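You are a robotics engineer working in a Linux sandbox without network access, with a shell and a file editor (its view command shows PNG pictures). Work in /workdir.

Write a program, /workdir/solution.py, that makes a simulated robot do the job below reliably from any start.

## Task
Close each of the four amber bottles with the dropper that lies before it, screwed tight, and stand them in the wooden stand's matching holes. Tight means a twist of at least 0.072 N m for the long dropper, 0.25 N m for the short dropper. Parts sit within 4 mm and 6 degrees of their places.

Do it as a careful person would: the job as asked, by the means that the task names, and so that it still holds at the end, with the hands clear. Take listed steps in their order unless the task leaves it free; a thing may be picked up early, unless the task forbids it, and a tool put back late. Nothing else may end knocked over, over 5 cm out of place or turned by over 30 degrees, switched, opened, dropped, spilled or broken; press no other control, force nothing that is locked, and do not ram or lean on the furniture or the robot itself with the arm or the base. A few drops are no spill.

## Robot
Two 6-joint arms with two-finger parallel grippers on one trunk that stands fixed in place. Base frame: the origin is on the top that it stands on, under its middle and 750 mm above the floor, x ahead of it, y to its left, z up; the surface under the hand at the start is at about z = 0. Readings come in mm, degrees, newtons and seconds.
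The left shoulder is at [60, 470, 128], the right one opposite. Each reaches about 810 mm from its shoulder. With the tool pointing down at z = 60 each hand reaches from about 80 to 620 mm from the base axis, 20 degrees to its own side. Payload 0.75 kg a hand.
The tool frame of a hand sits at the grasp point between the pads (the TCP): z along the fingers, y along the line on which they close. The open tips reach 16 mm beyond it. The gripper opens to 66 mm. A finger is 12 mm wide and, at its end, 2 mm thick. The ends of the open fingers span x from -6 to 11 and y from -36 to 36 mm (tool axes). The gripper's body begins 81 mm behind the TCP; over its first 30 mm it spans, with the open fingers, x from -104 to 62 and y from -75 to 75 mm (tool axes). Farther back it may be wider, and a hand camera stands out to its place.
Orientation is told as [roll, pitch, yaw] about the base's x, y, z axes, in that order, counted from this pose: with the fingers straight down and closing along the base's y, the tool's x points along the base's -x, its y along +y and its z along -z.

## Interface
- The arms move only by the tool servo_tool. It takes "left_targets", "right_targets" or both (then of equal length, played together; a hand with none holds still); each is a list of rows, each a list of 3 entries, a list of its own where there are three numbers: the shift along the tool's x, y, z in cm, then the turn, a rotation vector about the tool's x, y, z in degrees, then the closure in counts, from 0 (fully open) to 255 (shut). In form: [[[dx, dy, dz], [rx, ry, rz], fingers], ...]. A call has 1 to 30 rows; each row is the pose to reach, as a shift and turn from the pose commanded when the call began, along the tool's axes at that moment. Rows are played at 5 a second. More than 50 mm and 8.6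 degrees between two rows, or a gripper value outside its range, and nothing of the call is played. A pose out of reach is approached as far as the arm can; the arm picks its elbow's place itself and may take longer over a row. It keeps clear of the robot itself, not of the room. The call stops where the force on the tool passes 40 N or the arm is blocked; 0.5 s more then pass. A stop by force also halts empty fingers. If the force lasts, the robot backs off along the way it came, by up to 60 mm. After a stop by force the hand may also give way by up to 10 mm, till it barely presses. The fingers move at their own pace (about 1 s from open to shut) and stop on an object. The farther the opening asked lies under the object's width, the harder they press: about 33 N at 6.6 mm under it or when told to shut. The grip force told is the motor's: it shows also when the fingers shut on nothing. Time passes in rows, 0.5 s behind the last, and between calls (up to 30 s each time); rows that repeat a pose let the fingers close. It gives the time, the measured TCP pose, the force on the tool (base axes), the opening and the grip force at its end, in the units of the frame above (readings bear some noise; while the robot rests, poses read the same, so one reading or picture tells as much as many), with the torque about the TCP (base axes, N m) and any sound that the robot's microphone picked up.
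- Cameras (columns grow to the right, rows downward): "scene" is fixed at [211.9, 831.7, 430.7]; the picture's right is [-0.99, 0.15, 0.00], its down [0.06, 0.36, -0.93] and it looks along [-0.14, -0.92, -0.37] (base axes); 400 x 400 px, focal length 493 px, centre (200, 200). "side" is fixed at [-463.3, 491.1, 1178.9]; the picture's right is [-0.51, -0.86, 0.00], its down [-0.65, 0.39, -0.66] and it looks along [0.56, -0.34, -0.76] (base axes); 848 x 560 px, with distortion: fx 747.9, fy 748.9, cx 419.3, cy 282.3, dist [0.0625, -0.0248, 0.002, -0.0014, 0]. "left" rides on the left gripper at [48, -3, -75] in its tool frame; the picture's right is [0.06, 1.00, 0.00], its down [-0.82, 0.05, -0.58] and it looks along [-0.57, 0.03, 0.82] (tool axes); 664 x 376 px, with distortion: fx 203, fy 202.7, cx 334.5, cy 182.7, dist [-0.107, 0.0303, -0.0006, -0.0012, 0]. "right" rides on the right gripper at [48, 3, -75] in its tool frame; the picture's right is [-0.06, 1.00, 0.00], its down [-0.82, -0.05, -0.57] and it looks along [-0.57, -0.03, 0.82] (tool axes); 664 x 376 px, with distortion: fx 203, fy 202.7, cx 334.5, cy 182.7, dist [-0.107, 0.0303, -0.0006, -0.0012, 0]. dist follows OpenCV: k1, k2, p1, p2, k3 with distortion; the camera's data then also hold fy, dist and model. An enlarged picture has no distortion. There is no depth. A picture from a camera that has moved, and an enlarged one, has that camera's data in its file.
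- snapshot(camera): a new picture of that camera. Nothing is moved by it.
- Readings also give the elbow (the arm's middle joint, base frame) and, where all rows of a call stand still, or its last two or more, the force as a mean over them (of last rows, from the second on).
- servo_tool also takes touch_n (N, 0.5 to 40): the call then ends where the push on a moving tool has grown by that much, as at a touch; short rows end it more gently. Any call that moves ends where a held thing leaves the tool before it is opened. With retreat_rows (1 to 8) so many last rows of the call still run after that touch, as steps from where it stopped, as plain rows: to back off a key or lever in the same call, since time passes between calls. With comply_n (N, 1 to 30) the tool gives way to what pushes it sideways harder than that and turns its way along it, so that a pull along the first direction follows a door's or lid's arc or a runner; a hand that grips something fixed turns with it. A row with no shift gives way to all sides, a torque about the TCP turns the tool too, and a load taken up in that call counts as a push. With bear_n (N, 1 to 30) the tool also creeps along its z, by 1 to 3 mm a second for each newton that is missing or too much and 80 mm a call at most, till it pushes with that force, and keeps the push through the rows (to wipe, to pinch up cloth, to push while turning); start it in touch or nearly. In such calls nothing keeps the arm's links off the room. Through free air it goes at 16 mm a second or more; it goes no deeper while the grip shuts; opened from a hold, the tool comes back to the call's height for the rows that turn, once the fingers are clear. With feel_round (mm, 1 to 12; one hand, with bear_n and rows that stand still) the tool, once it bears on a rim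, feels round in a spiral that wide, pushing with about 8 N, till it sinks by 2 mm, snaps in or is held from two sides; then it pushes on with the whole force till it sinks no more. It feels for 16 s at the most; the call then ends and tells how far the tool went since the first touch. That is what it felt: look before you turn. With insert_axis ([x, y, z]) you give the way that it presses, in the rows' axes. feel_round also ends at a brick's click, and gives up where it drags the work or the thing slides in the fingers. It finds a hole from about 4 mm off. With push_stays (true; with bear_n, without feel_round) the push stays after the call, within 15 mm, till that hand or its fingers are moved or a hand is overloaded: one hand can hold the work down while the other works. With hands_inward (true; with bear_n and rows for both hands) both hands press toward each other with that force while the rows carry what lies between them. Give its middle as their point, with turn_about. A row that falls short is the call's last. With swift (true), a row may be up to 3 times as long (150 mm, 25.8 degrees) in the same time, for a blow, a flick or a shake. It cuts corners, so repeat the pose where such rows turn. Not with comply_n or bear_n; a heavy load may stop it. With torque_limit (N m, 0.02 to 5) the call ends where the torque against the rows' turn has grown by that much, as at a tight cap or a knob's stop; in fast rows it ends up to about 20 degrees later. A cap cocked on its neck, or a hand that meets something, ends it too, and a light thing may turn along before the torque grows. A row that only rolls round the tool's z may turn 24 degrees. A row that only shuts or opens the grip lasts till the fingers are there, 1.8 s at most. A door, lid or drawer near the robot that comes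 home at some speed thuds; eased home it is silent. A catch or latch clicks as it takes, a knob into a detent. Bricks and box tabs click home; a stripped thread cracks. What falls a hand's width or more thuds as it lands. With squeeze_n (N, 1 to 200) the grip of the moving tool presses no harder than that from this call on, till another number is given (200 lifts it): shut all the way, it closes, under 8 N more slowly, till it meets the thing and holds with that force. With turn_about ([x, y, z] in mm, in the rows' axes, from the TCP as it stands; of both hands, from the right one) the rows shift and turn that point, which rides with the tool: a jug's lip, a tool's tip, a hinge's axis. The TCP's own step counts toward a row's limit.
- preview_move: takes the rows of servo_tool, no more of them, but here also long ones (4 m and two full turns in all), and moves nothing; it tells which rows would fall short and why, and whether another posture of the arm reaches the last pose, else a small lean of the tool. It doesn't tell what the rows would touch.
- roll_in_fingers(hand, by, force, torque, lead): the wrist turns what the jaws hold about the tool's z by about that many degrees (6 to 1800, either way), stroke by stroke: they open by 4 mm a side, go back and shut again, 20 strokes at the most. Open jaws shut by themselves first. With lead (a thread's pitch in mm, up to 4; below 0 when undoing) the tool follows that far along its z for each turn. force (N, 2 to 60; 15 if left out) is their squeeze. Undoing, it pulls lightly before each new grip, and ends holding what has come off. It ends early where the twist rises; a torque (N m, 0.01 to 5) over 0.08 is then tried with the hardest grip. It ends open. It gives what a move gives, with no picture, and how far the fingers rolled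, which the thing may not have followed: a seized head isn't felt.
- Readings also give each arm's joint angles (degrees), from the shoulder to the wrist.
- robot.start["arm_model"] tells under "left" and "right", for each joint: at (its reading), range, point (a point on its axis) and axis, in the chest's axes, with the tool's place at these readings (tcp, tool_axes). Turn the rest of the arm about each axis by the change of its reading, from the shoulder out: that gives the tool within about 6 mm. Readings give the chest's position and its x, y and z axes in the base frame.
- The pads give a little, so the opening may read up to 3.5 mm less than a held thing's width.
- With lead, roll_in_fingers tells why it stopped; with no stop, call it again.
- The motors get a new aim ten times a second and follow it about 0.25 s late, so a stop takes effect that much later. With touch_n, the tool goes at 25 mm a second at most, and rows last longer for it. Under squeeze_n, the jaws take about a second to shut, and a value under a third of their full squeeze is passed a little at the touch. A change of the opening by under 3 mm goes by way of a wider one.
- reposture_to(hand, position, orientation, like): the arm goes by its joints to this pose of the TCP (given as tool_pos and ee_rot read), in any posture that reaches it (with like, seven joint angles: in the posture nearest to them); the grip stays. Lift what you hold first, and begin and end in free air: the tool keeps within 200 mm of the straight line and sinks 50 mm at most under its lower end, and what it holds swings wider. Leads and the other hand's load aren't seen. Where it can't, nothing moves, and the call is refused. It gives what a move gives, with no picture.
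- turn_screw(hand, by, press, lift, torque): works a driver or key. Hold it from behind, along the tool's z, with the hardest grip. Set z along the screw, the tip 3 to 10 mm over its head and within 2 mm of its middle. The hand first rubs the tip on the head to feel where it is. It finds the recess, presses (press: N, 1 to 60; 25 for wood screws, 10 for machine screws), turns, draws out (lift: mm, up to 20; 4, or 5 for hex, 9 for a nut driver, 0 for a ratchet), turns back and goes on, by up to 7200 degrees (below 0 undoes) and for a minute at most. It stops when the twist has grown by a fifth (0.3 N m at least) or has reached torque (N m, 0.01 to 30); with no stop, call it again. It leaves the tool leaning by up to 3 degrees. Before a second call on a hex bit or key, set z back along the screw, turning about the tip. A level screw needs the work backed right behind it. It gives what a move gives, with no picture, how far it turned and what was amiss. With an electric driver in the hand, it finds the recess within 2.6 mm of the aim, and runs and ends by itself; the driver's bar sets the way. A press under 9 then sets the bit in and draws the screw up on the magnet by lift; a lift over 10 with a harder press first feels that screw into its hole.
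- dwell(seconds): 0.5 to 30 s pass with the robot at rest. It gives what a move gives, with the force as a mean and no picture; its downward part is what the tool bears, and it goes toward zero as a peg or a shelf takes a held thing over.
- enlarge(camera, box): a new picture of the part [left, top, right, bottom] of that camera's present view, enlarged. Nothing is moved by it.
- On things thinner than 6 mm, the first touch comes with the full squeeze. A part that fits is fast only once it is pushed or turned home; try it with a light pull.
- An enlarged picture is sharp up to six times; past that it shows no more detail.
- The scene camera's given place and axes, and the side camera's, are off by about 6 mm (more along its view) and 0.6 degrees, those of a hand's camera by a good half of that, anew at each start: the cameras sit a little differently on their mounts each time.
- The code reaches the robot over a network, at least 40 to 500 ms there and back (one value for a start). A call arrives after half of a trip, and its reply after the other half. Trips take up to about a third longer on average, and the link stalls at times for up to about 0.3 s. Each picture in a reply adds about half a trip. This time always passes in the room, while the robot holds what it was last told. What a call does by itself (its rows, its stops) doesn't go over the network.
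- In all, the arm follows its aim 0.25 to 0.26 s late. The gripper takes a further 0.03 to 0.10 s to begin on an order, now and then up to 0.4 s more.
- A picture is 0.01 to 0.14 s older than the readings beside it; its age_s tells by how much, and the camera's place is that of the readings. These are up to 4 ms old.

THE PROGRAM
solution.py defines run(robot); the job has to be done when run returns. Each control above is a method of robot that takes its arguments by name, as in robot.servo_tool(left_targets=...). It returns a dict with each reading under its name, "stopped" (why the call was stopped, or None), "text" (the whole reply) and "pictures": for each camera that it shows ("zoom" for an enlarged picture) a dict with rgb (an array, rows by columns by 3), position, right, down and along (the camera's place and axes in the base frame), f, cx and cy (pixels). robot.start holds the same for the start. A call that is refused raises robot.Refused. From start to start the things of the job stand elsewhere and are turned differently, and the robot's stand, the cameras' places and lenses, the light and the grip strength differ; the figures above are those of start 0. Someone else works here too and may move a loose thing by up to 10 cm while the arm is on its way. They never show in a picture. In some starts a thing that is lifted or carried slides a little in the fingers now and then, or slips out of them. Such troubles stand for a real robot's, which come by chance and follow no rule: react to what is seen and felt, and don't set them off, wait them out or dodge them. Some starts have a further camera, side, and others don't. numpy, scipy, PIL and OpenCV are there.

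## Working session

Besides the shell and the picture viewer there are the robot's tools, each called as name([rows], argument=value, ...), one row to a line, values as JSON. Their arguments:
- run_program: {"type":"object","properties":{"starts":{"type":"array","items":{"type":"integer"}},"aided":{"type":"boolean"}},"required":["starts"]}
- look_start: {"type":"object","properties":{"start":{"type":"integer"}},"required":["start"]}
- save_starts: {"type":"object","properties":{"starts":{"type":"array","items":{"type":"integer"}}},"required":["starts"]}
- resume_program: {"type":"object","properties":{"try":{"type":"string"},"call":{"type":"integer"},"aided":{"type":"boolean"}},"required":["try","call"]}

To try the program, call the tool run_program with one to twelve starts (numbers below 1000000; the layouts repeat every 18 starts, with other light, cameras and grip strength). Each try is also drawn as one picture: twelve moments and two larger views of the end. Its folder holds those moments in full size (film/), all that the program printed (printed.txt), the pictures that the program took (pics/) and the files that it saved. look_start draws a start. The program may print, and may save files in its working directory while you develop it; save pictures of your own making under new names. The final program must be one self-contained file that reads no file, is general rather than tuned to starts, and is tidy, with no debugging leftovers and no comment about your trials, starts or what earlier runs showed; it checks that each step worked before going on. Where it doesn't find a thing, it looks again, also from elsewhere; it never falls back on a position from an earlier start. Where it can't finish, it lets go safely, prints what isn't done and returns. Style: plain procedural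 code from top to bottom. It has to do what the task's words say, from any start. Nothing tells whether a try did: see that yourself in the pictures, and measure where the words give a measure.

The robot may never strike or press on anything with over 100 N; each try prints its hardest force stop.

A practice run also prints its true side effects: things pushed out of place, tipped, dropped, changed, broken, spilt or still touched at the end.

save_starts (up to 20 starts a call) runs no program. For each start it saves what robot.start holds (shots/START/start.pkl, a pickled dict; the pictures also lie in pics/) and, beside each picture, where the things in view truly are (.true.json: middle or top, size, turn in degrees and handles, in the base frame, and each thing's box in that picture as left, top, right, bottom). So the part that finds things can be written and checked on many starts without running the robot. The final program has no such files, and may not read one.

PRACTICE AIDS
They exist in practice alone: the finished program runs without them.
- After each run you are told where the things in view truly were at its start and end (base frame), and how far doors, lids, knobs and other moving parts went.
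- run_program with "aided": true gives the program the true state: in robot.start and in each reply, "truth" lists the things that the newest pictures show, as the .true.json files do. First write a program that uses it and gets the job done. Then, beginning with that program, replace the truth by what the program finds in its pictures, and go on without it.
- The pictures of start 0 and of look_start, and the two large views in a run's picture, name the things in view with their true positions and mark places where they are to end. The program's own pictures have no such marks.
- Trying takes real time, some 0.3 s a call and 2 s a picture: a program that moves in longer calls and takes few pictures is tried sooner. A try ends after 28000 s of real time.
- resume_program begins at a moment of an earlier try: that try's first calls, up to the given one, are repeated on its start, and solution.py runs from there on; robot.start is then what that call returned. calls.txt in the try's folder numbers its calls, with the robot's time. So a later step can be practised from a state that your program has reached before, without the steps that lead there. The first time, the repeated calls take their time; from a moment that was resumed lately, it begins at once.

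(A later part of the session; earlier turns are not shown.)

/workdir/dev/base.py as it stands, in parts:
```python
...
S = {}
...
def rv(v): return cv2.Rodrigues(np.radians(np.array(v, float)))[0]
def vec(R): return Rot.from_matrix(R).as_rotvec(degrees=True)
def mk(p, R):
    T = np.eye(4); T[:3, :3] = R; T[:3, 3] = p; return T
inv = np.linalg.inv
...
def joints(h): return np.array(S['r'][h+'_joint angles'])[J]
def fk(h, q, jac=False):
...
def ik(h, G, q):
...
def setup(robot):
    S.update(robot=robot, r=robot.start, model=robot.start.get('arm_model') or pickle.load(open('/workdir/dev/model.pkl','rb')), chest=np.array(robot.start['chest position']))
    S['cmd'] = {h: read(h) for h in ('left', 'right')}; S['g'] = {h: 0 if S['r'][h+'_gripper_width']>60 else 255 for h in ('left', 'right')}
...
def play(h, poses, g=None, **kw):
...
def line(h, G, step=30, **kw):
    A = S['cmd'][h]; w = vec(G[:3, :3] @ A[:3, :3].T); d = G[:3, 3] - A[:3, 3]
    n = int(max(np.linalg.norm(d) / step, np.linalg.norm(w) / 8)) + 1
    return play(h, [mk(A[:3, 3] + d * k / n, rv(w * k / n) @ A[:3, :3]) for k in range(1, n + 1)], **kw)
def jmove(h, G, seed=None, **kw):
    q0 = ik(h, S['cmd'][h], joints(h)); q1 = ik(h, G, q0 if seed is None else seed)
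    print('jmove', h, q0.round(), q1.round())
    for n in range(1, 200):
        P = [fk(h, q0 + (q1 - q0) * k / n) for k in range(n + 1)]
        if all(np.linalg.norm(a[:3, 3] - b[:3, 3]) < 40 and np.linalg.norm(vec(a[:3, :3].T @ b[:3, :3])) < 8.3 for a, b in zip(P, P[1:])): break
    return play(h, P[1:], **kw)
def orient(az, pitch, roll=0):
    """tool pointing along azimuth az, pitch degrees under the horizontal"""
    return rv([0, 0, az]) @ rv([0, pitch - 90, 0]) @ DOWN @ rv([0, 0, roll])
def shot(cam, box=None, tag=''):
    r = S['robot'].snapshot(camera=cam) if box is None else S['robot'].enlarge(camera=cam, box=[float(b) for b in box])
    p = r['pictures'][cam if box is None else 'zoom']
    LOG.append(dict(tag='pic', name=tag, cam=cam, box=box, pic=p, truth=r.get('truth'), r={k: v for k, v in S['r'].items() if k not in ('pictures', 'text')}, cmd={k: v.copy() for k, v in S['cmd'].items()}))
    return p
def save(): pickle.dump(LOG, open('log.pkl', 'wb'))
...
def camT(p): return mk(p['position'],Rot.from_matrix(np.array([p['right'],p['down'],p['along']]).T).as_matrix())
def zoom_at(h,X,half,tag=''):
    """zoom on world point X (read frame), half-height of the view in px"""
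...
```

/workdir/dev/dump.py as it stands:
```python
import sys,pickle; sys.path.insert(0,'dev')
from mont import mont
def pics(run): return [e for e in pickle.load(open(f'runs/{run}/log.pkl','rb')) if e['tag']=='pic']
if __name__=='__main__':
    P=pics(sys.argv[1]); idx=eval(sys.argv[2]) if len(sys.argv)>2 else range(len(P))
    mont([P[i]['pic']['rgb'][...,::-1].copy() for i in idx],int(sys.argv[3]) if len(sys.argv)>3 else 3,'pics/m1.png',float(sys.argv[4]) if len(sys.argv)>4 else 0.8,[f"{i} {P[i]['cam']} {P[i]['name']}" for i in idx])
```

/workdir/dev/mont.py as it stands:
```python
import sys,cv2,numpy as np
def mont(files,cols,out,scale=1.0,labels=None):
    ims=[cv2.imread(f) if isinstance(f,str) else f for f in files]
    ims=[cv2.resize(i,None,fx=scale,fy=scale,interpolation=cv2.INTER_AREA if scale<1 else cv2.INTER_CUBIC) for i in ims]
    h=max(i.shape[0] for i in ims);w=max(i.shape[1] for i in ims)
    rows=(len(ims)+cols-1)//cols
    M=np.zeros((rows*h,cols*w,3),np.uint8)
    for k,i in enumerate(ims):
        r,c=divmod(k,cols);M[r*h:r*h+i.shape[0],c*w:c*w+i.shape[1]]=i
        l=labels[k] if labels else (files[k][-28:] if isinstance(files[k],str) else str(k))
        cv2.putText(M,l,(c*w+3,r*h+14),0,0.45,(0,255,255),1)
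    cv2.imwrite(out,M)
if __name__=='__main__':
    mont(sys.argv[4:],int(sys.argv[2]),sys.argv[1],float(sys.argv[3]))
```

View /workdir/pics/m1.png

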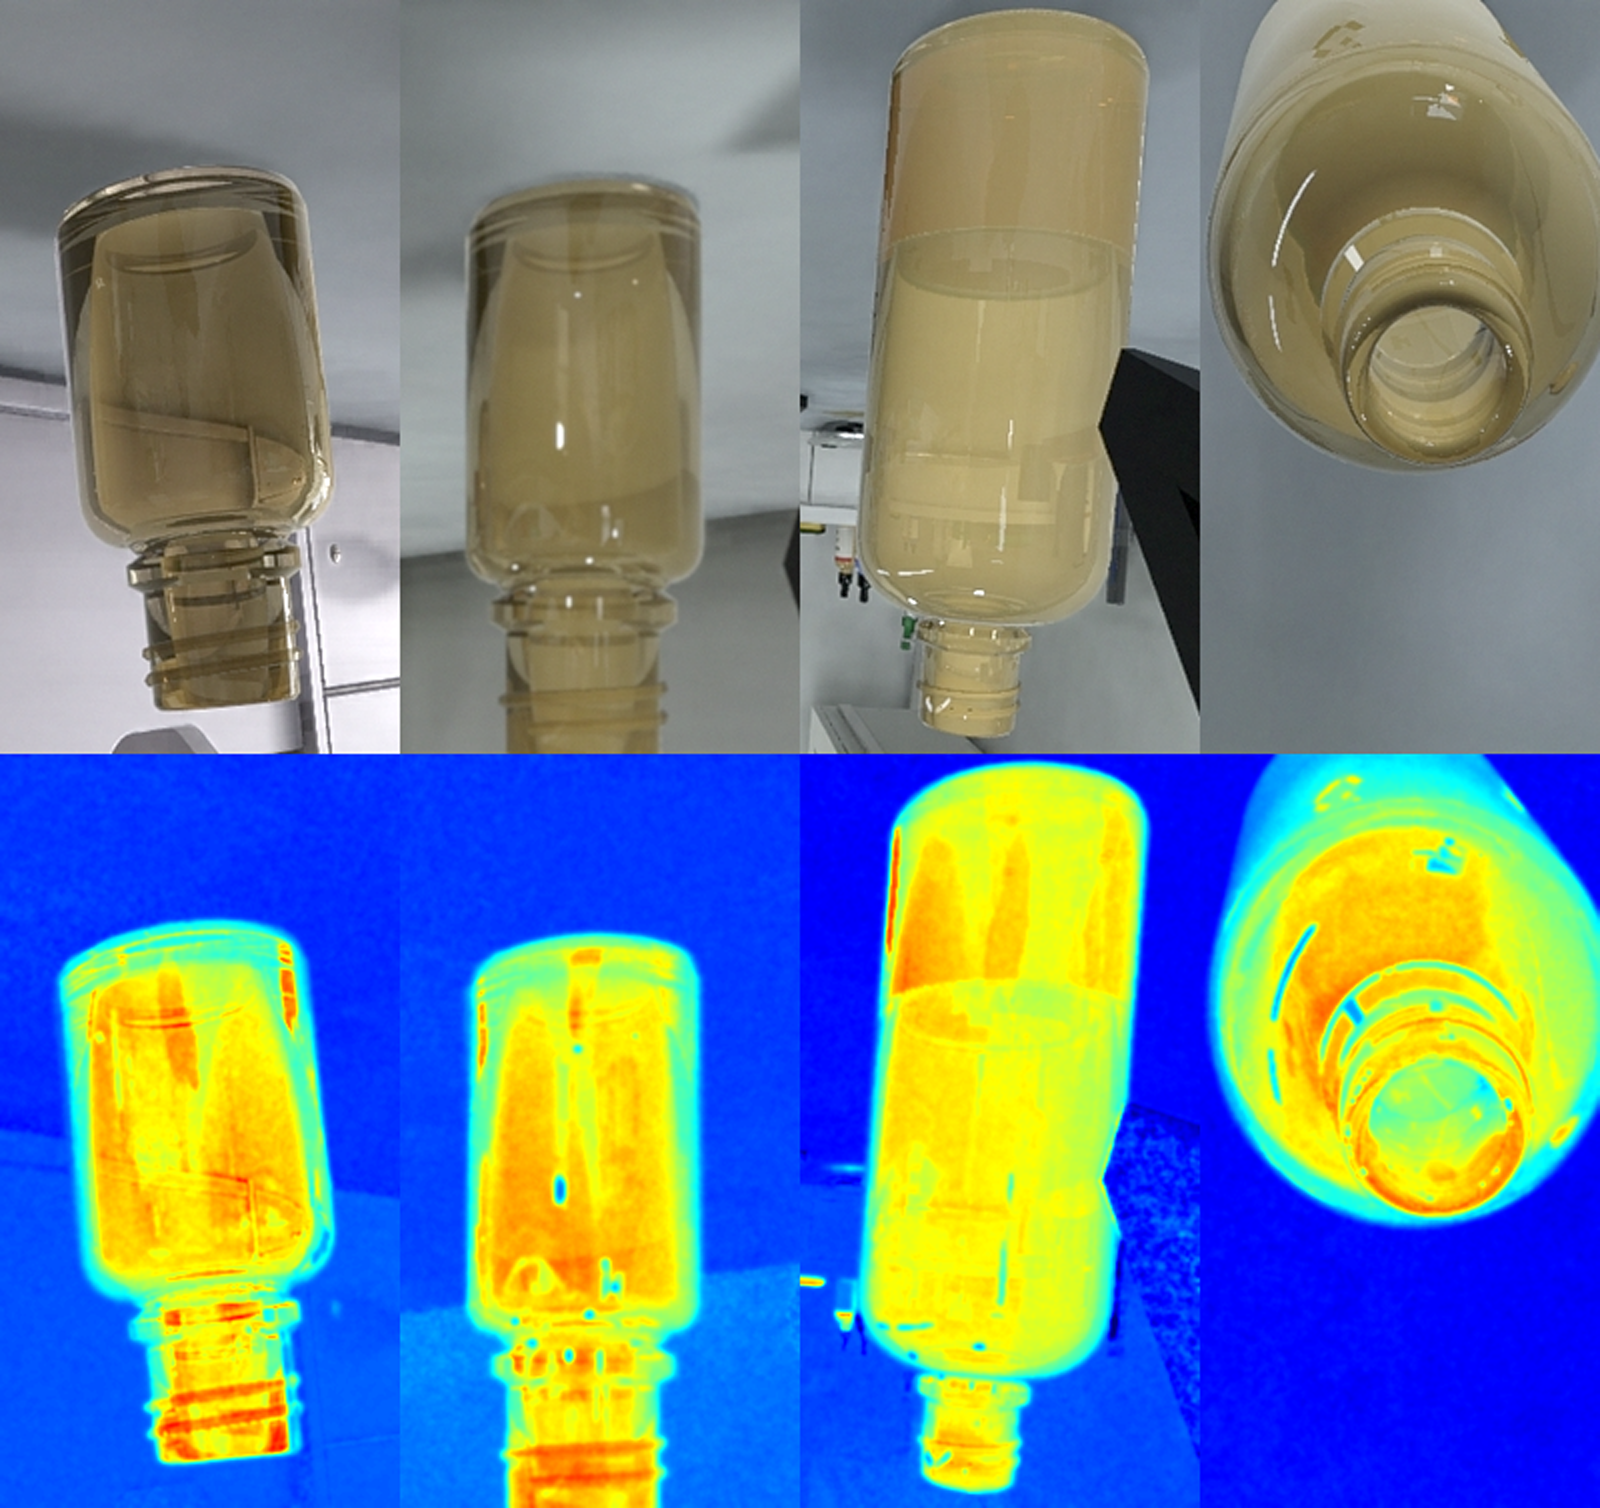

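```bash
cd /workdir; cat > dev/vis.py <<'E'
from base import *
from scipy.optimize import least_squares
from scipy.ndimage import map_coordinates, gaussian_filter1d
def bottle_profile(R, H, heel, sh_h, sh_w, ring=9.8, neck=8.2):
    a = np.radians(np.linspace(0, 90, 5))
    foot = np.c_[R - heel + heel * np.sin(a), heel - heel * np.cos(a)]
    top = H - 18.5
    sh = np.c_[R - sh_w + sh_w * np.cos(a), top - sh_h + sh_h * np.sin(a)]
    return np.vstack([[0, 0], foot, sh, [[ring, H - 16.5], [ring, H - 14.5], [neck, H - 13.5], [neck, H - .6], [neck - .6, H], [0, H]]])
PROF = dict(squat=bottle_profile(14, 56.5, 2.5, 6, 5.5), slim=bottle_profile(12.5, 58, 2.5, 4.5, 4), large=bottle_profile(21, 111, 3, 12, 12.5),
    cap=np.array([[0, 0], [10, 0], [10.5, .7], [10.5, 16.5], [9.6, 17.6], [7.8, 17.7], [7.6, 19.5], [5.3, 20.3], [5.3, 27], [6.2, 34], [6.2, 37.5], [5.3, 40], [3, 41.3], [0, 41.6]]))
def ap(T, P): return P @ T[:3, :3].T + T[:3, 3]
def proj(p, X): return X[..., :2] / np.maximum(X[..., 2:], 1) * p['f'] + [p['cx'] - .5, p['cy'] - .5]
def outline(prof, T, gap=1.0):
    """points of the outer silhouette (object frame) and a second point a little along the outward normal"""
    c = inv(T)[:3, 3]; d = np.hypot(c[0], c[1]) + 1e-6; phi = np.arctan2(c[1], c[0])
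    r, z = prof.T; L = np.hypot(np.diff(r), np.diff(z)); nr, nz = np.diff(z) / L, -np.diff(r) / L
    out = []
    for i in range(len(L)):
        if nr[i] > 1e-3:
            ct = (nr[i] * r[i] - nz[i] * (c[2] - z[i])) / (nr[i] * d)
            if abs(ct) < 1:
                n = int(L[i] / gap) + 1; t = (np.arange(n) + .5) / n
                for th in (np.arccos(ct), -np.arccos(ct)):
                    out.append(np.c_[r[i] + t * (r[i + 1] - r[i]), z[i] + t * (z[i + 1] - z[i]), np.full(n, th), np.full(n, nr[i]), np.full(n, nz[i])])
        if i and nr[i - 1] * nz[i] - nz[i - 1] * nr[i] > 0:
            th = np.linspace(-np.pi, np.pi, int(6.28 * r[i] / gap) + 4, endpoint=False)
            a, b = [nr[k] * (d * np.cos(th) - r[i]) + nz[k] * (c[2] - z[i]) for k in (i - 1, i)]
            k = a * b < 0; w = a[k] / (a[k] - b[k])
            out.append(np.c_[np.full(k.sum(), r[i]), np.full(k.sum(), z[i]), th[k], nr[i - 1] * (1 - w) + nr[i] * w, nz[i - 1] * (1 - w) + nz[i] * w])
    o = np.vstack(out); th = o[:, 2] + phi
    P = np.c_[o[:, 0] * np.cos(th), o[:, 0] * np.sin(th), o[:, 1]]
    N = np.c_[o[:, 3] * np.cos(th), o[:, 3] * np.sin(th), o[:, 4]]; N /= np.linalg.norm(N, axis=1)[:, None]
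    ray = P - c; ray /= np.linalg.norm(ray, axis=1)[:, None]
    Q = (P + .3 * N)[:, None] + ray[:, None] * np.linspace(-z[-1], z[-1], 161)[None, :, None]
    free = (np.hypot(Q[..., 0], Q[..., 1]) >= np.interp(Q[..., 2], z, r, 0, 0)).all(1)
    return P[free], N[free]
def feature(p, kind):
    g = cv2.GaussianBlur(p['rgb'].astype(np.float32), (0, 0), .7)
    if kind == 'cap': return -g.mean(2), g.mean(2)
    return (g[..., 0] - g[..., 2]) / (g.sum(2) + 30), g.mean(2)
def edges(F, V, uv, n, reach, kind):
    s = np.arange(-reach - 4, reach + 4.01, .5); Q = uv[:, None] + n[:, None] * s[None, :, None]
    f = map_coordinates(F, [Q[..., 1], Q[..., 0]], order=1, mode='nearest')
    v = map_coordinates(V, [Q[..., 1], Q[..., 0]], order=1, mode='nearest')
    inn, out = f[:, :-14], f[:, 14:]; mid = s[7:-7]
    if kind == 'cap':
        score = (inn - out) / (4 - out) * np.clip((-out - 10) / 15, 0, 1) * np.clip((35 + inn) / 15, 0, 1); least = .3
        g = -np.gradient(f, axis=1)[:, 7:-7]
    else:
        base = np.median(F)
        h = np.clip(f - base, -1, .13)
        score = (h[:, :-14] - h[:, 14:]); least = .035
        g = -np.gradient(h, axis=1)[:, 7:-7]
    g = np.maximum(g, 0)
    k = (score * gaussian_filter1d(g, 1.5, axis=1) ** .5 * np.exp(-.5 * (mid / (1.5 * reach)) ** 2)).argmax(1); i = np.arange(len(k))
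    w = g ** 2 * (np.abs(mid[None] - mid[k][:, None]) <= 2) + 1e-12
    off = (w * mid).sum(1) / w.sum(1)
    H, W = F.shape; e = uv + n * off[:, None]
    ok = (score[i, k] > least) & (e[:, 0] > 3) & (e[:, 1] > 3) & (e[:, 0] < W - 4) & (e[:, 1] < H - 4)
    return off, ok, v[:, 14:][i, k]
def fit(p, kind, T, reaches=(40, 25, 15, 8, 5, 3, 3), tilt_sd=5, pos_sd=10, prof=None, dark_ok=False):
    prof = PROF[kind] if prof is None else prof
    F, V = feature(p, kind); T0 = T.copy(); mid = np.array([0, 0, prof[-1, 1] / 2])
    for reach in reaches:
        P, N = outline(prof, T); uv = proj(p, ap(T, P)); n = proj(p, ap(T, P + .1 * N)) - uv
        X = ap(T, P); n = (N @ T[:3, :3].T)[:, :2]; n /= np.linalg.norm(n, axis=1)[:, None]
        off, ok, vout = edges(F, V, uv, n, reach, kind)
        if kind != 'cap' and not dark_ok: ok &= vout > 25
        tgt = uv + n * off[:, None]
        def TT(x): return T @ mk(mid + x[:3], rv([x[3], x[4], 0])) @ mk(-mid, np.eye(3))
        sc = max(.5, reach / 6); w = np.ones(ok.sum())
        def res(x):
            A = TT(x)
            e = ((proj(p, ap(A, P[ok])) - tgt[ok]) * n[ok]).sum(1)
            return np.r_[e * w / sc / 3, (ap(A, mid) - ap(T0, mid)) / pos_sd, np.degrees(A[:3, 2] - T0[:3, 2]) / tilt_sd], e
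        x = np.zeros(5)
        for it in range(6):
            r0, e = res(x); w = 1 / np.sqrt(1 + (e / sc / (4 if it < 2 else 2)) ** 2); r0, e = res(x)
            Jm = np.array([(res(x + dx)[0] - r0) / .01 for dx in np.eye(5) * .01]).T
            x = x - np.linalg.solve(Jm.T @ Jm, Jm.T @ r0)
        e = res(x)[1]; T = TT(x)
    return T, dict(P=P, N=N, uv=uv, n=n, tgt=tgt, ok=ok, e=e, good=(np.abs(e) < 1.5).sum() / len(P), sd=np.sqrt(np.diag(inv(Jm.T @ Jm))))
def draw(p, info, scale=2, gamma=.7):
    im = cv2.resize((255 * (p['rgb'][..., ::-1] / 255.) ** gamma).astype(np.uint8), None, fx=scale, fy=scale, interpolation=cv2.INTER_CUBIC)
    for u, t, o in zip(info['uv'], info['tgt'], info['ok']):
        cv2.circle(im, tuple(np.clip((u + .5) * scale, -1e4, 1e4).astype(int).tolist()), 1, (0, 255, 0) if o and np.linalg.norm(u - t) < 1.5 else (0, 0, 255), -1)
    return im
def coarse(p, kind, T, prof=None, span=25):
    """shift T sideways and in depth till its silhouette covers the mask best"""
    prof = PROF[kind] if prof is None else prof
    F, V = feature(p, kind)
    M = (V < 22).astype(np.float32) if kind == 'cap' else (F - np.median(F) > .06).astype(np.float32)
    best = (-1e9, T); mid = ap(T, np.array([0, 0, prof[-1, 1] / 2])); pad = int(span * p['f'] / mid[2] / 4)
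    M = cv2.resize(M, None, fx=.25, fy=.25, interpolation=cv2.INTER_AREA) - .5
    for k in (.86, .93, 1, 1.07, 1.15):
        A = mk(mid * (k - 1), np.eye(3)) @ T
        m = silhouette(p, prof, A, .25); b = cv2.dilate(m, np.ones((7, 7)))
        sc = cv2.matchTemplate(cv2.copyMakeBorder(M, pad, pad, pad, pad, cv2.BORDER_CONSTANT, value=0), (2 * m - b).astype(np.float32), cv2.TM_CCORR)
        _, v, _, at = cv2.minMaxLoc(sc)
        if v > best[0]: best = (v, mk(np.r_[(np.array(at) - pad) * 4 * mid[2] * k / p['f'], 0], np.eye(3)) @ A)
    return best[1]
def silhouette(p, prof, T, scale=1):
    th = np.linspace(0, 2 * np.pi, 24, endpoint=False)
    uv = proj(p, ap(T, np.stack([prof[:, :1] * np.cos(th), prof[:, :1] * np.sin(th), prof[:, 1:] + 0 * th], -1))) * scale
    m = np.zeros(np.round(np.array(p['rgb'].shape[:2]) * scale).astype(int), np.float32)
    for a, b in zip(uv, uv[1:]): cv2.fillConvexPoly(m, cv2.convexHull(np.clip(np.vstack([a, b]) * 8, -1e5, 1e5).astype(np.int32)), 1., shift=3)
    return m
def along(p, z):
    z = np.array(z, float); z /= np.linalg.norm(z); x = np.cross([0.3, 1, .1] if abs(z[1]) < .9 else [1, 0, 0], z); x /= np.linalg.norm(x)
    return mk(p, np.array([x, np.cross(z, x), z]).T)
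def truth_T(t):
    if 'bottle' in t['name']: return t['name'].split()[0], mk(np.r_[t['centre'][:2], 0], np.eye(3))
    a = np.radians(t['yaw'] + 90); e = np.radians(90 - t['tilt']); d = np.array([np.cos(a) * np.cos(e), np.sin(a) * np.cos(e), -np.sin(e)])
    return 'cap', along(np.array(t['centre']) + d * (41.6 - t['size'][2] / 2), -d)
E
cat > dev/a4.py <<'E'
import sys; sys.path.insert(0,'dev')
from vis import *
from dump import *
np.set_printoptions(precision=1,suppress=True,linewidth=200)
A=pics('005_start10');B=pics('005_start14');C=[]
ims=[];FITS=[]
for e in A+B:
    n=e['name']
    if n=='grip': continue
    p=e['pic']; Cm=camT(p); key=n[:5].replace('slimn','slim').replace('slimf','slim')
    c=[truth_T(t) for t in e['truth'] if t['name'].startswith(key) and 'dropper' in t['name']]
    kind,W=min(c,key=lambda k:np.linalg.norm(proj(p,ap(inv(Cm)@k[1],np.array([0,0,20.])))-[332,188])+1e4*((inv(Cm)@k[1])[2,3]<0)+(inv(Cm)@k[1])[2,3]*2)
    T0=inv(Cm)@W; T,info=fit(p,kind,coarse(p,kind,T0),reaches=(15,10,8,5,3,3))
    Wf=Cm@T; print(n,'d',Wf[:3,3]-W[:3,3],'axis',np.degrees(Wf[:3,2]-W[:3,2]),round(info['good'],2),info['sd'])
    ims.append(draw(p,info,1)); FITS.append((kind,p,T,n))
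pickle.dump(FITS,open('dev/fits.pkl','wb'))
mont([i[:,130:600] for i in ims],4,'pics/m1.png',1)
E
python3 dev/a4.py
```

```text
squat d [-6.5 20.2  6.8] axis [-3.4  0.2 -0.1] 0.86 [0.1 0.2 0.1 0.7 0.4]
squatneck d [-28.9 -15.1   4.2] axis [ 5.4  4.  -0.4] 0.12 [0.3 0.5 0.1 1.3 0.8]
squatfoot d [-5.5 20.4  6.9] axis [-4.3 -1.8 -0.2] 0.43 [0.2 0.4 0.2 0.9 0.5]
large d [35.3 17.5  2.7] axis [-2.2  0.4 -0. ] 0.85 [0.1 0.2 0.1 0.4 0.2]
largeneck d [25.6 -6.3 -2.6] axis [ 0.9  0.6 -0. ] 0.02 [2.5 9.5 0.8 4.8 2.9]
largefoot d [32.6 17.8  2.5] axis [-1.6 -0.4 -0. ] 0.24 [0.3 1.  0.7 1.  0.3]
large d [-18.3   9.3   6.1] axis [ 5.4 -0.1 -0.3] 0.99 [0.  0.1 0.3 0.1 0.1]
large d [-14.2   9.7   6.2] axis [ 5.2 -0.1 -0.2] 0.86 [0.  0.  0.2 0.1 0.1]
slim d [-14.4   2.1  -1.2] axis [ 5.3  0.8 -0.3] 0.84 [0.1 0.1 0.7 0.2 0.2]
slim d [-10.6   3.6   0.1] axis [ 5.   0.7 -0.2] 0.82 [0.1 0.1 0.5 0.2 0.2]
short d [-10.2  -0.5   1.9] axis [ 0.4  0.2 -3.6] 0.75 [0.6 0.1 0.1 0.2 1.1]
short d [-7.   3.   2.5] axis [-0.1 -0.2 -2.7] 0.64 [0.3 0.1 0.1 0.3 0.9]
short d [-5.4  4.7  3.1] axis [-0.2 -0.3 -3. ] 0.58 [0.3 0.1 0.1 0.3 0.9]
slim d [28.4  7.3  7.6] axis [-0.1  3.7 -0.1] 0.65 [0.2 0.3 0.1 0.9 0.8]
slimneck d [-23.5  13.6  -7. ] axis [ 0.1 -1.5 -0. ] 0.15 [0.3 0.5 0.1 1.3 0.9]
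slimfoot d [28.5  7.4  7.2] axis [ 0.6  2.6 -0.1] 0.41 [0.3 0.4 0.2 0.7 0.7]
short d [-3.   6.4 -6.4] axis [-0.6 -2.2 -0.1] 0.76 [0.4 0.  0.1 0.2 1.3]
short d [-0.   7.8 -2.2] axis [-0.7 -2.6 -0.8] 0.69 [0.4 0.  0.2 0.2 1.1]
short d [ 1.2  8.3 -1.3] axis [-0.7 -2.7  0.3] 0.63 [0.3 0.  0.2 0.2 1.1]
shortside d [-5.7  2.2 -4.1] axis [-0.8 -3.3  1. ] 0.84 [0.3 0.1 0.1 0.2 0.6]
```

View /workdir/pics/m1.png

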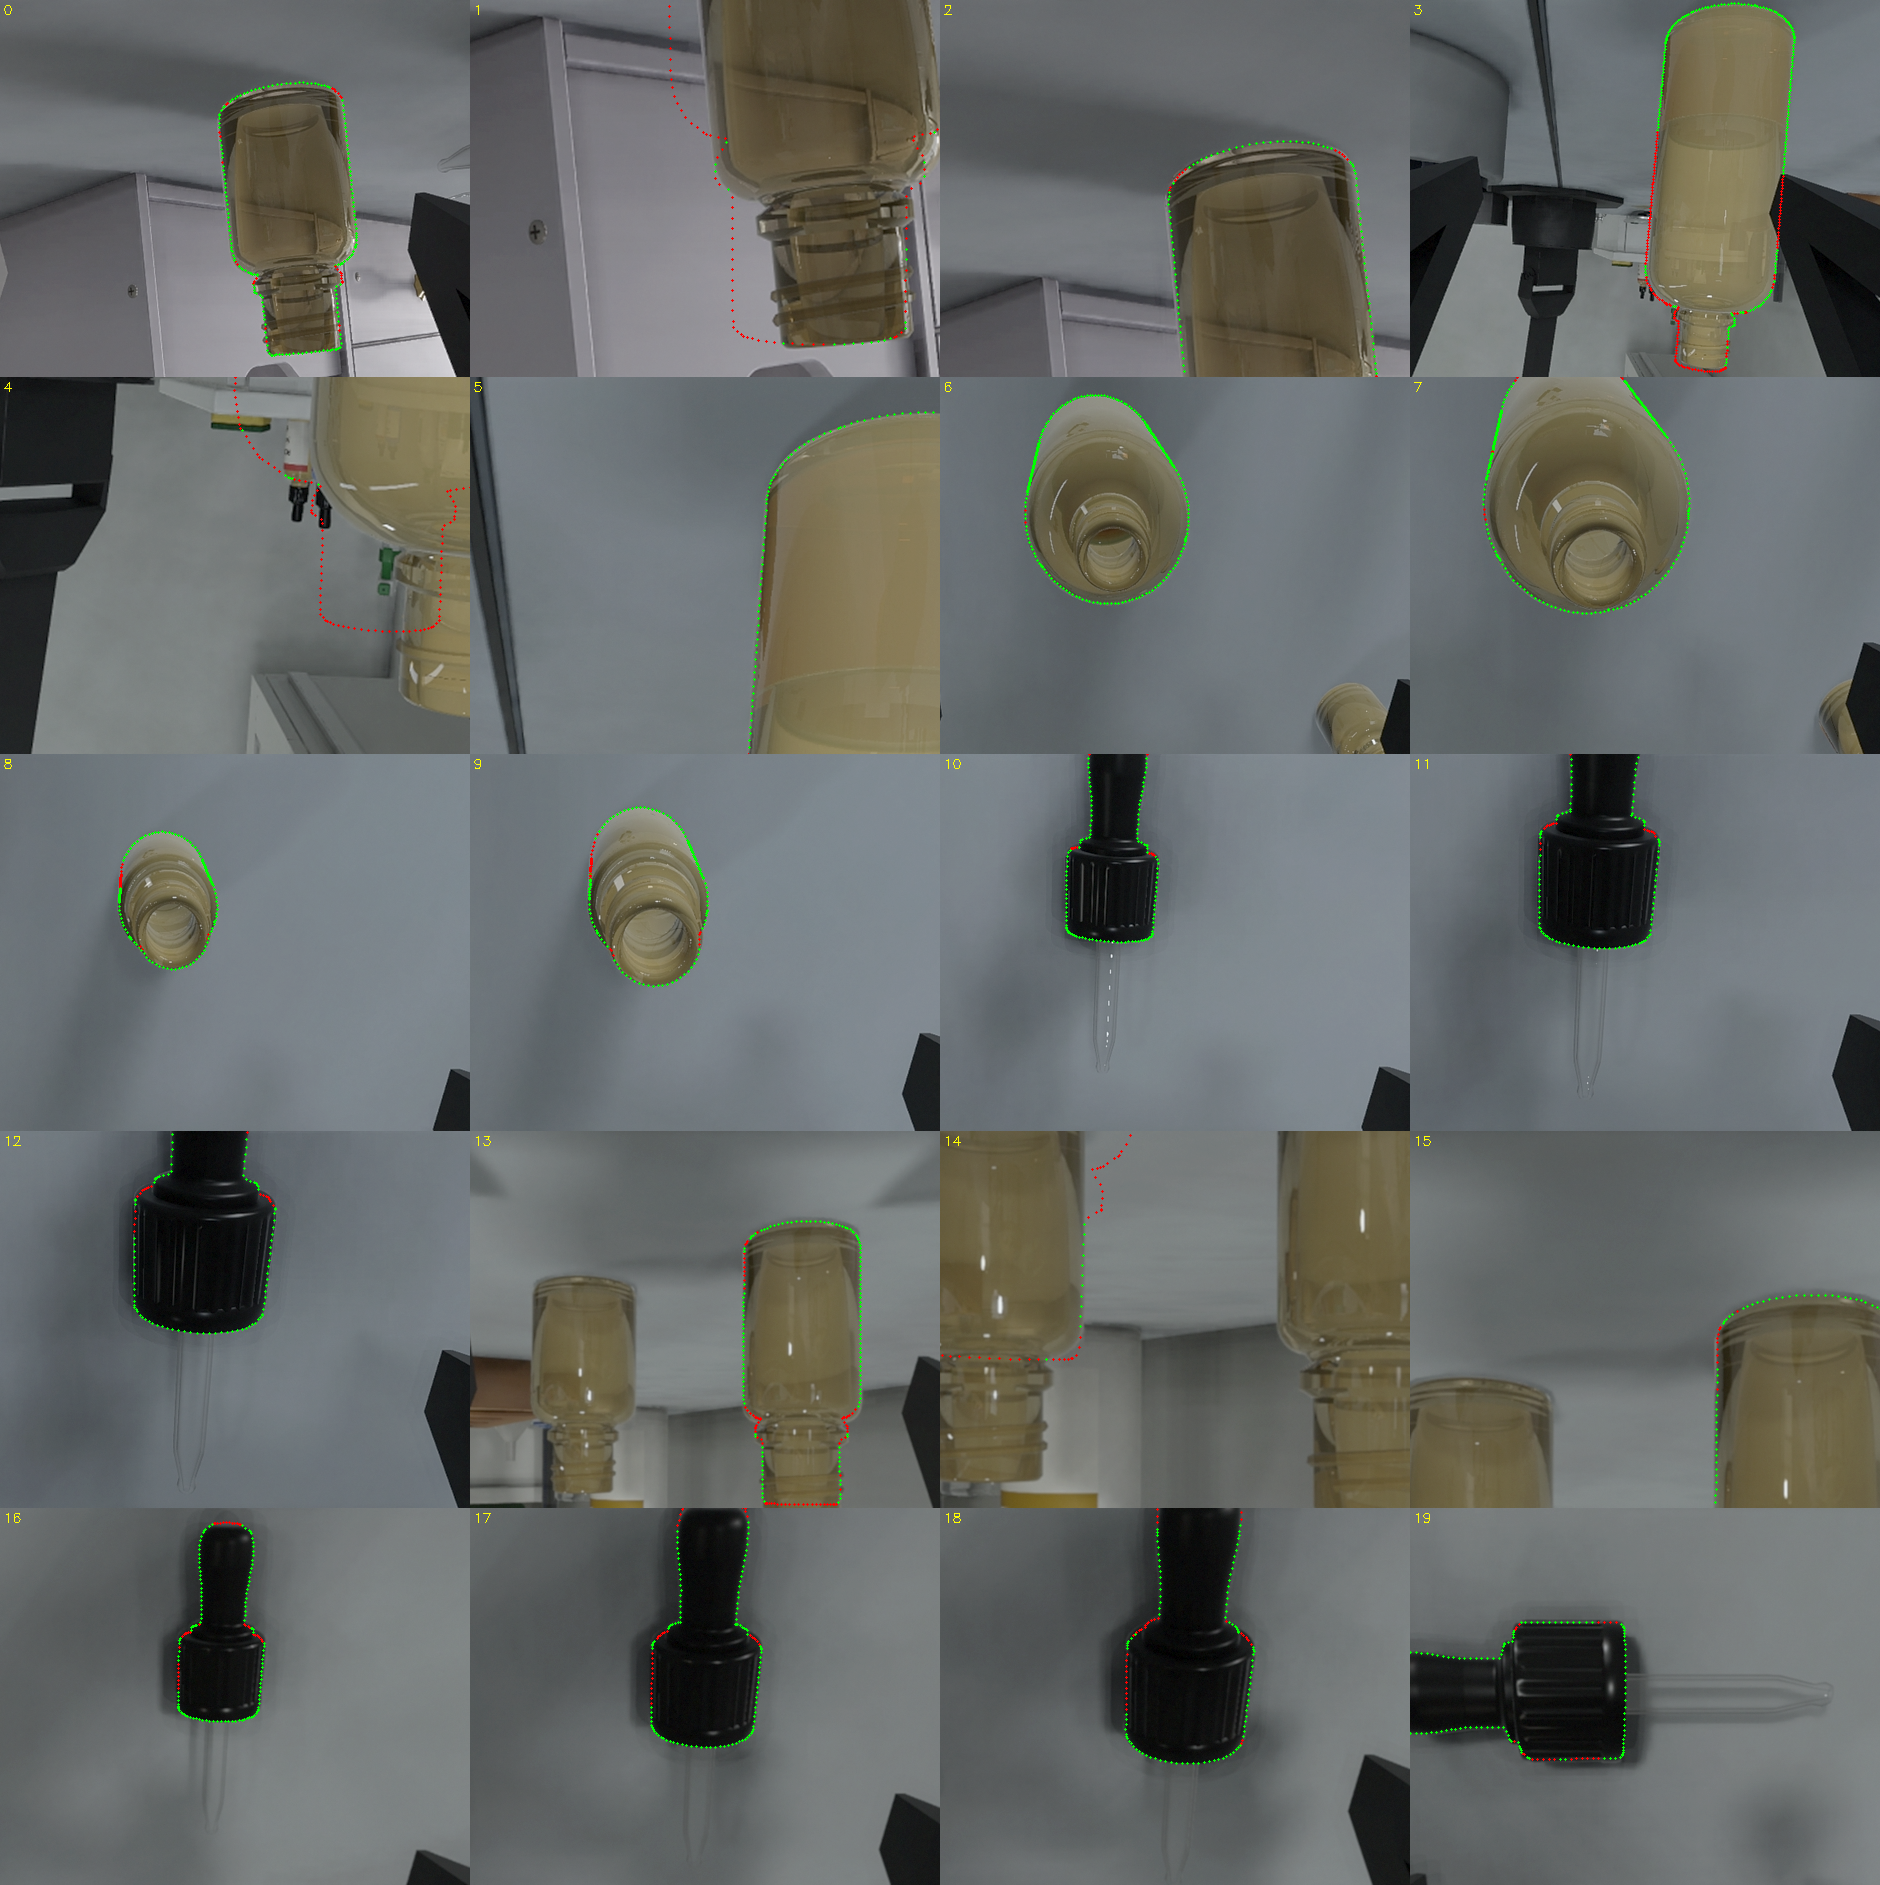

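```bash
cd /workdir; cat > dev/a5.py <<'E'
import sys; sys.path.insert(0,'dev')
from vis import *
from dump import *
np.set_printoptions(precision=1,suppress=True,linewidth=200)
FITS=pickle.load(open('dev/fits.pkl','rb'))
# unwrap the picture onto the plane through the axis that faces the camera (limb corrected)
def unwrap(p,T,z0,z1,rmax,k=14):
    c=inv(T)[:3,3]; d=np.hypot(*c[:2]); phi=np.arctan2(c[1],c[0])
    r,z=np.meshgrid(np.arange(-rmax,rmax,1/k),np.arange(z1,z0,-1/k))
    th=phi+np.sign(r)*np.arccos(np.abs(r)/d)
    X=np.stack([np.abs(r)*np.cos(th),np.abs(r)*np.sin(th),z],-1); uv=proj(p,ap(T,X)).astype(np.float32)
    im=cv2.remap((255*(p['rgb'][...,::-1]/150.).clip(0,1)**.7).astype(np.uint8),uv[...,0],uv[...,1],cv2.INTER_CUBIC)
    for zz in range(int(np.ceil(z0/5)*5),int(z1),5):
        y=int((z1-zz)*k); cv2.line(im,(0,y),(12,y),(0,255,255),1); cv2.putText(im,str(zz),(14,y+4),0,.4,(0,255,255),1); cv2.line(im,(im.shape[1]//2-8,y),(im.shape[1]//2+8,y),(0,255,255),1)
    return im
def over(im,prof,z1,rmax,k=14):
    for s in(1,-1): cv2.polylines(im,[np.c_[(rmax+s*prof[:,0])*k,(z1-prof[:,1])*k].astype(np.int32)],False,(0,0,255),1)
    return im
out=[]
for i,j,z0,z1,rm in [(0,1,15,62,16),(13,13,15,62,15),(3,3,68,115,23),(19,19,-36,44,12)]:
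    kind,_,T,_=FITS[i]; p=FITS[j][1]
    out.append(over(unwrap(p,T,z0,z1,rm),PROF[kind],z1,rm))
h=max(o.shape[0] for o in out)
cv2.imwrite('pics/m1.png',np.hstack([np.pad(o,((0,h-o.shape[0]),(0,0),(0,0))) for o in out]))
E
python3 dev/a5.py
```

```text
(no output)
```

View /workdir/pics/m1.png

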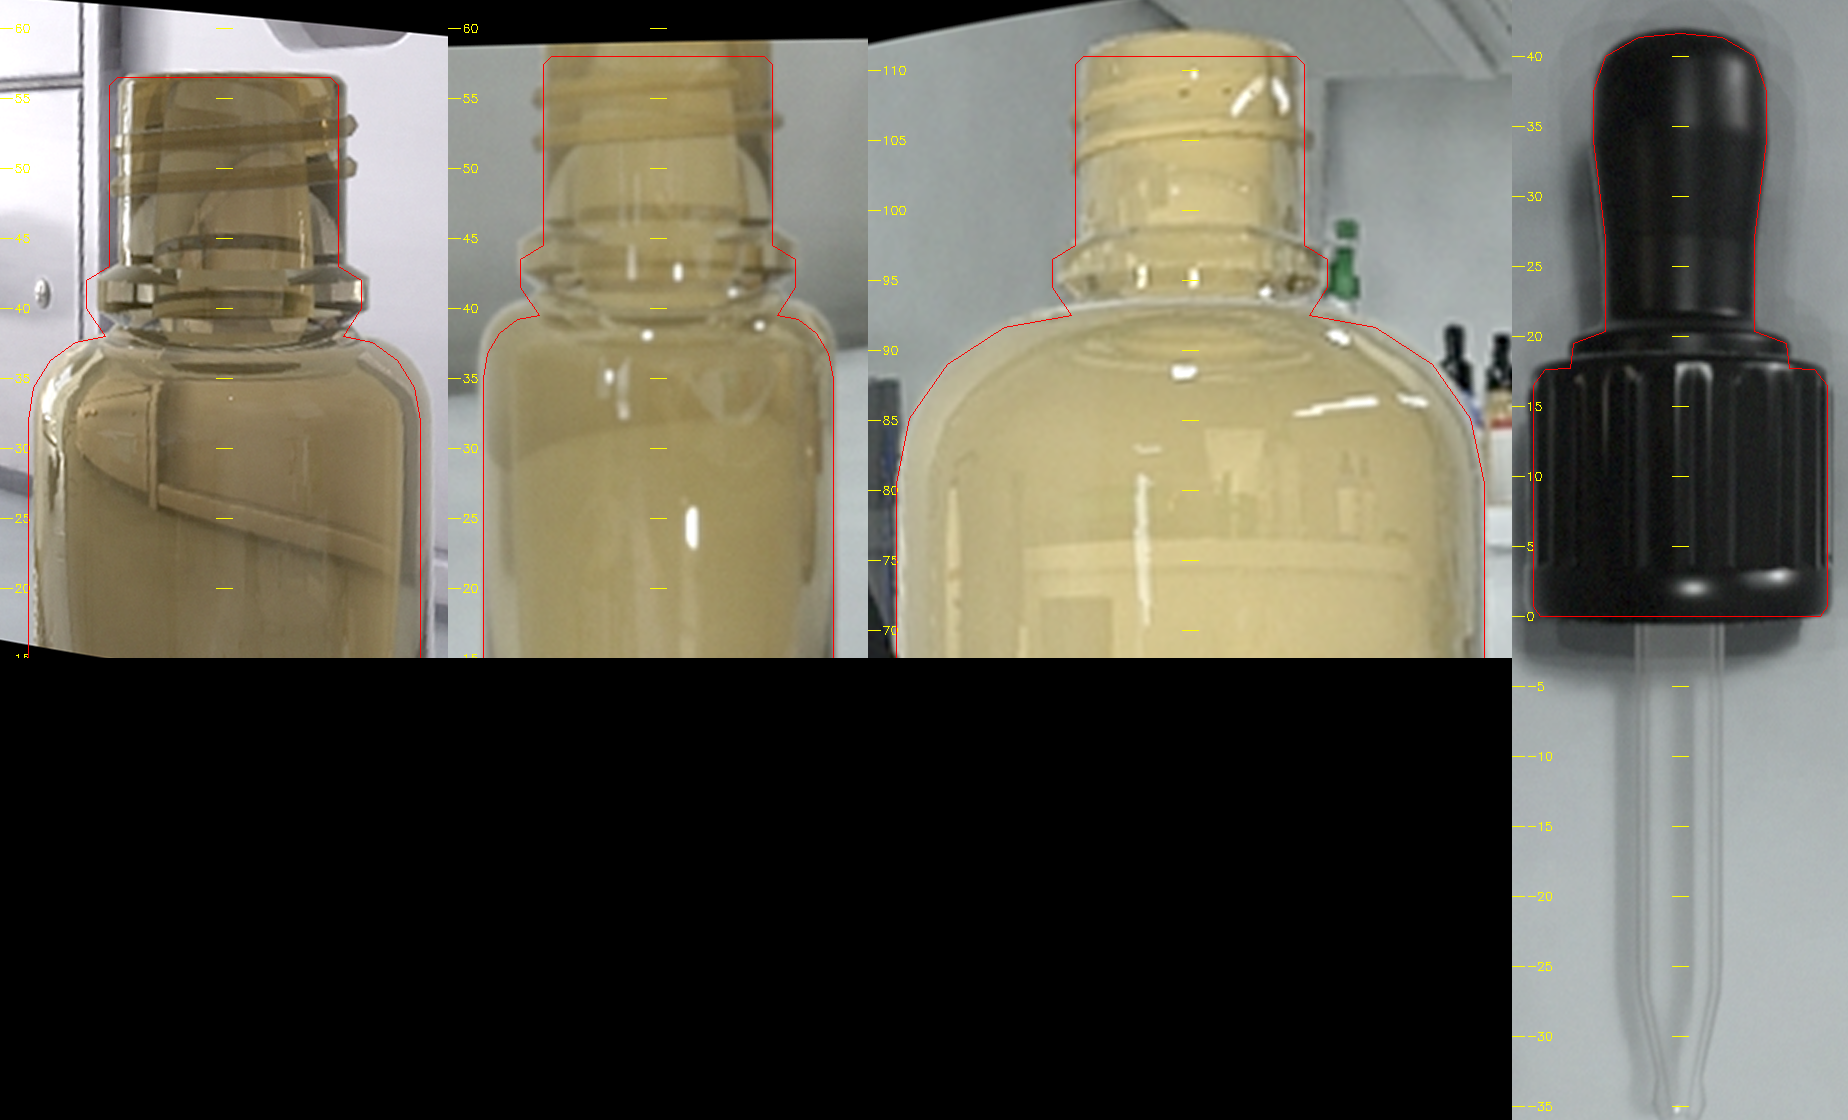

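```bash
cd /workdir; cat > dev/e4.py <<'E'
HULL=np.array([[0,y,16] for y in(-36,36)]+[[x,y,-85] for x in(-25,25) for y in(-78,78)]+[[62,0,-75],[-104,0,-105],[-104,0,-145],[0,0,-200],[0,0,-160]],float)
def okq(h,q):
    lim=np.array(S['model'][h]['range'])[J]
    if np.any(q<lim[:,0]+6) or np.any(q>lim[:,1]-6) or q[2]>150 or q[2]<30: return False
    T=fk(h,q); P=HULL@T[:3,:3].T+T[:3,3]; s=1 if h=='left' else -1
    return P[:,2].min()>140 and not np.any((P[:,0]>365)&(P[:,2]<330)&(P[:,1]>-90)) and not np.any((P[:,0]>450)&(P[:,2]<250)) and np.hypot(P[:,0]+30,P[:,1]).min()>140 and (P[:,1]*s).min()>-200 and np.hypot(P[:,0]-60,P[:,1]-470*s).min()>150
def qmove(h,q1):
    q0=ik(h,S['cmd'][h],joints(h))
    for n in range(1, 200):
        P = [fk(h, q0 + (q1 - q0) * k / n) for k in range(n + 1)]
        if all(np.linalg.norm(a[:3, 3] - b[:3, 3]) < 40 and np.linalg.norm(vec(a[:3, :3].T @ b[:3, :3])) < 8.3 for a, b in zip(P, P[1:])): break
    t=S['r']['clock']; play(h,P[1:]+P[-1:]*3)
    print(h,q0.round(),q1.round(),'err',(joints(h)-q1).round(1),n,round(S['r']['clock']-t,1),file=open('moves.txt','a'))
def run(robot):
    setup(robot)
    try: main()
    finally: save()
def main():
    rng=np.random.default_rng(1)
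    things=[t for t in S['robot'].start['truth'] if 'dropper' in t['name'] or 'stand' in t['name']]
    for h in('right','left'):
        A=S['cmd'][h].copy(); A[2,3]=300; line(h,A)
    for h in('right','left'):
        s=1 if h=='left' else -1; jmove(h,mk([300,470*s,300],orient(0,90))); shot(h,[240,95,430,200],'fing')
    for h in('right','left'):
        s=1 if h=='left' else -1; n=0
        while n<22:
            q0=joints(h)
            for tries in range(20000):
                q=np.array([rng.uniform(10,80),rng.uniform(-40,35),rng.uniform(40,140),rng.uniform(-170,170) if n%3==2 else rng.uniform(-40,40),rng.uniform(15,110) if n<15 else rng.uniform(-70,-15),rng.uniform(-160,160)])
                if n==15: q[3]=0
                if n==14: q[3]=0
                if not okq(h,q): continue
                T=fk(h,q); seen=[]
                for t in things:
                    x=(inv(T)@np.r_[t['centre'],1])[:3]-[48,0,-75]
                    a=np.degrees(np.arctan2(x[0],x[2])); b=np.degrees(np.arctan2(x[1],np.hypot(x[0],x[2])))
                    if np.linalg.norm(x)<(330 if n<15 else 450) and (-15<a<-4 and abs(b)<35 or -45<a<-4 and abs(b)<9): seen.append(t)
                if seen and all(okq(h,q0+(q-q0)*k/15) for k in range(1,15)): break
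            else: n+=1; continue
            qmove(h,q); n+=1
            for t in seen[:3]: zoom_at(h,t['centre'],90 if 'stand' in t['name'] else 60,t['name']+str(t['centre']))
        q=joints(h); q[3]=0; qmove(h,np.array([q[0],-25,85,0,q[4],0])); qmove(h,np.array([0,-25,95,0,100,0.]))
E
cat dev/base.py dev/e4.py > solution.py
```

```text
(no output)
```

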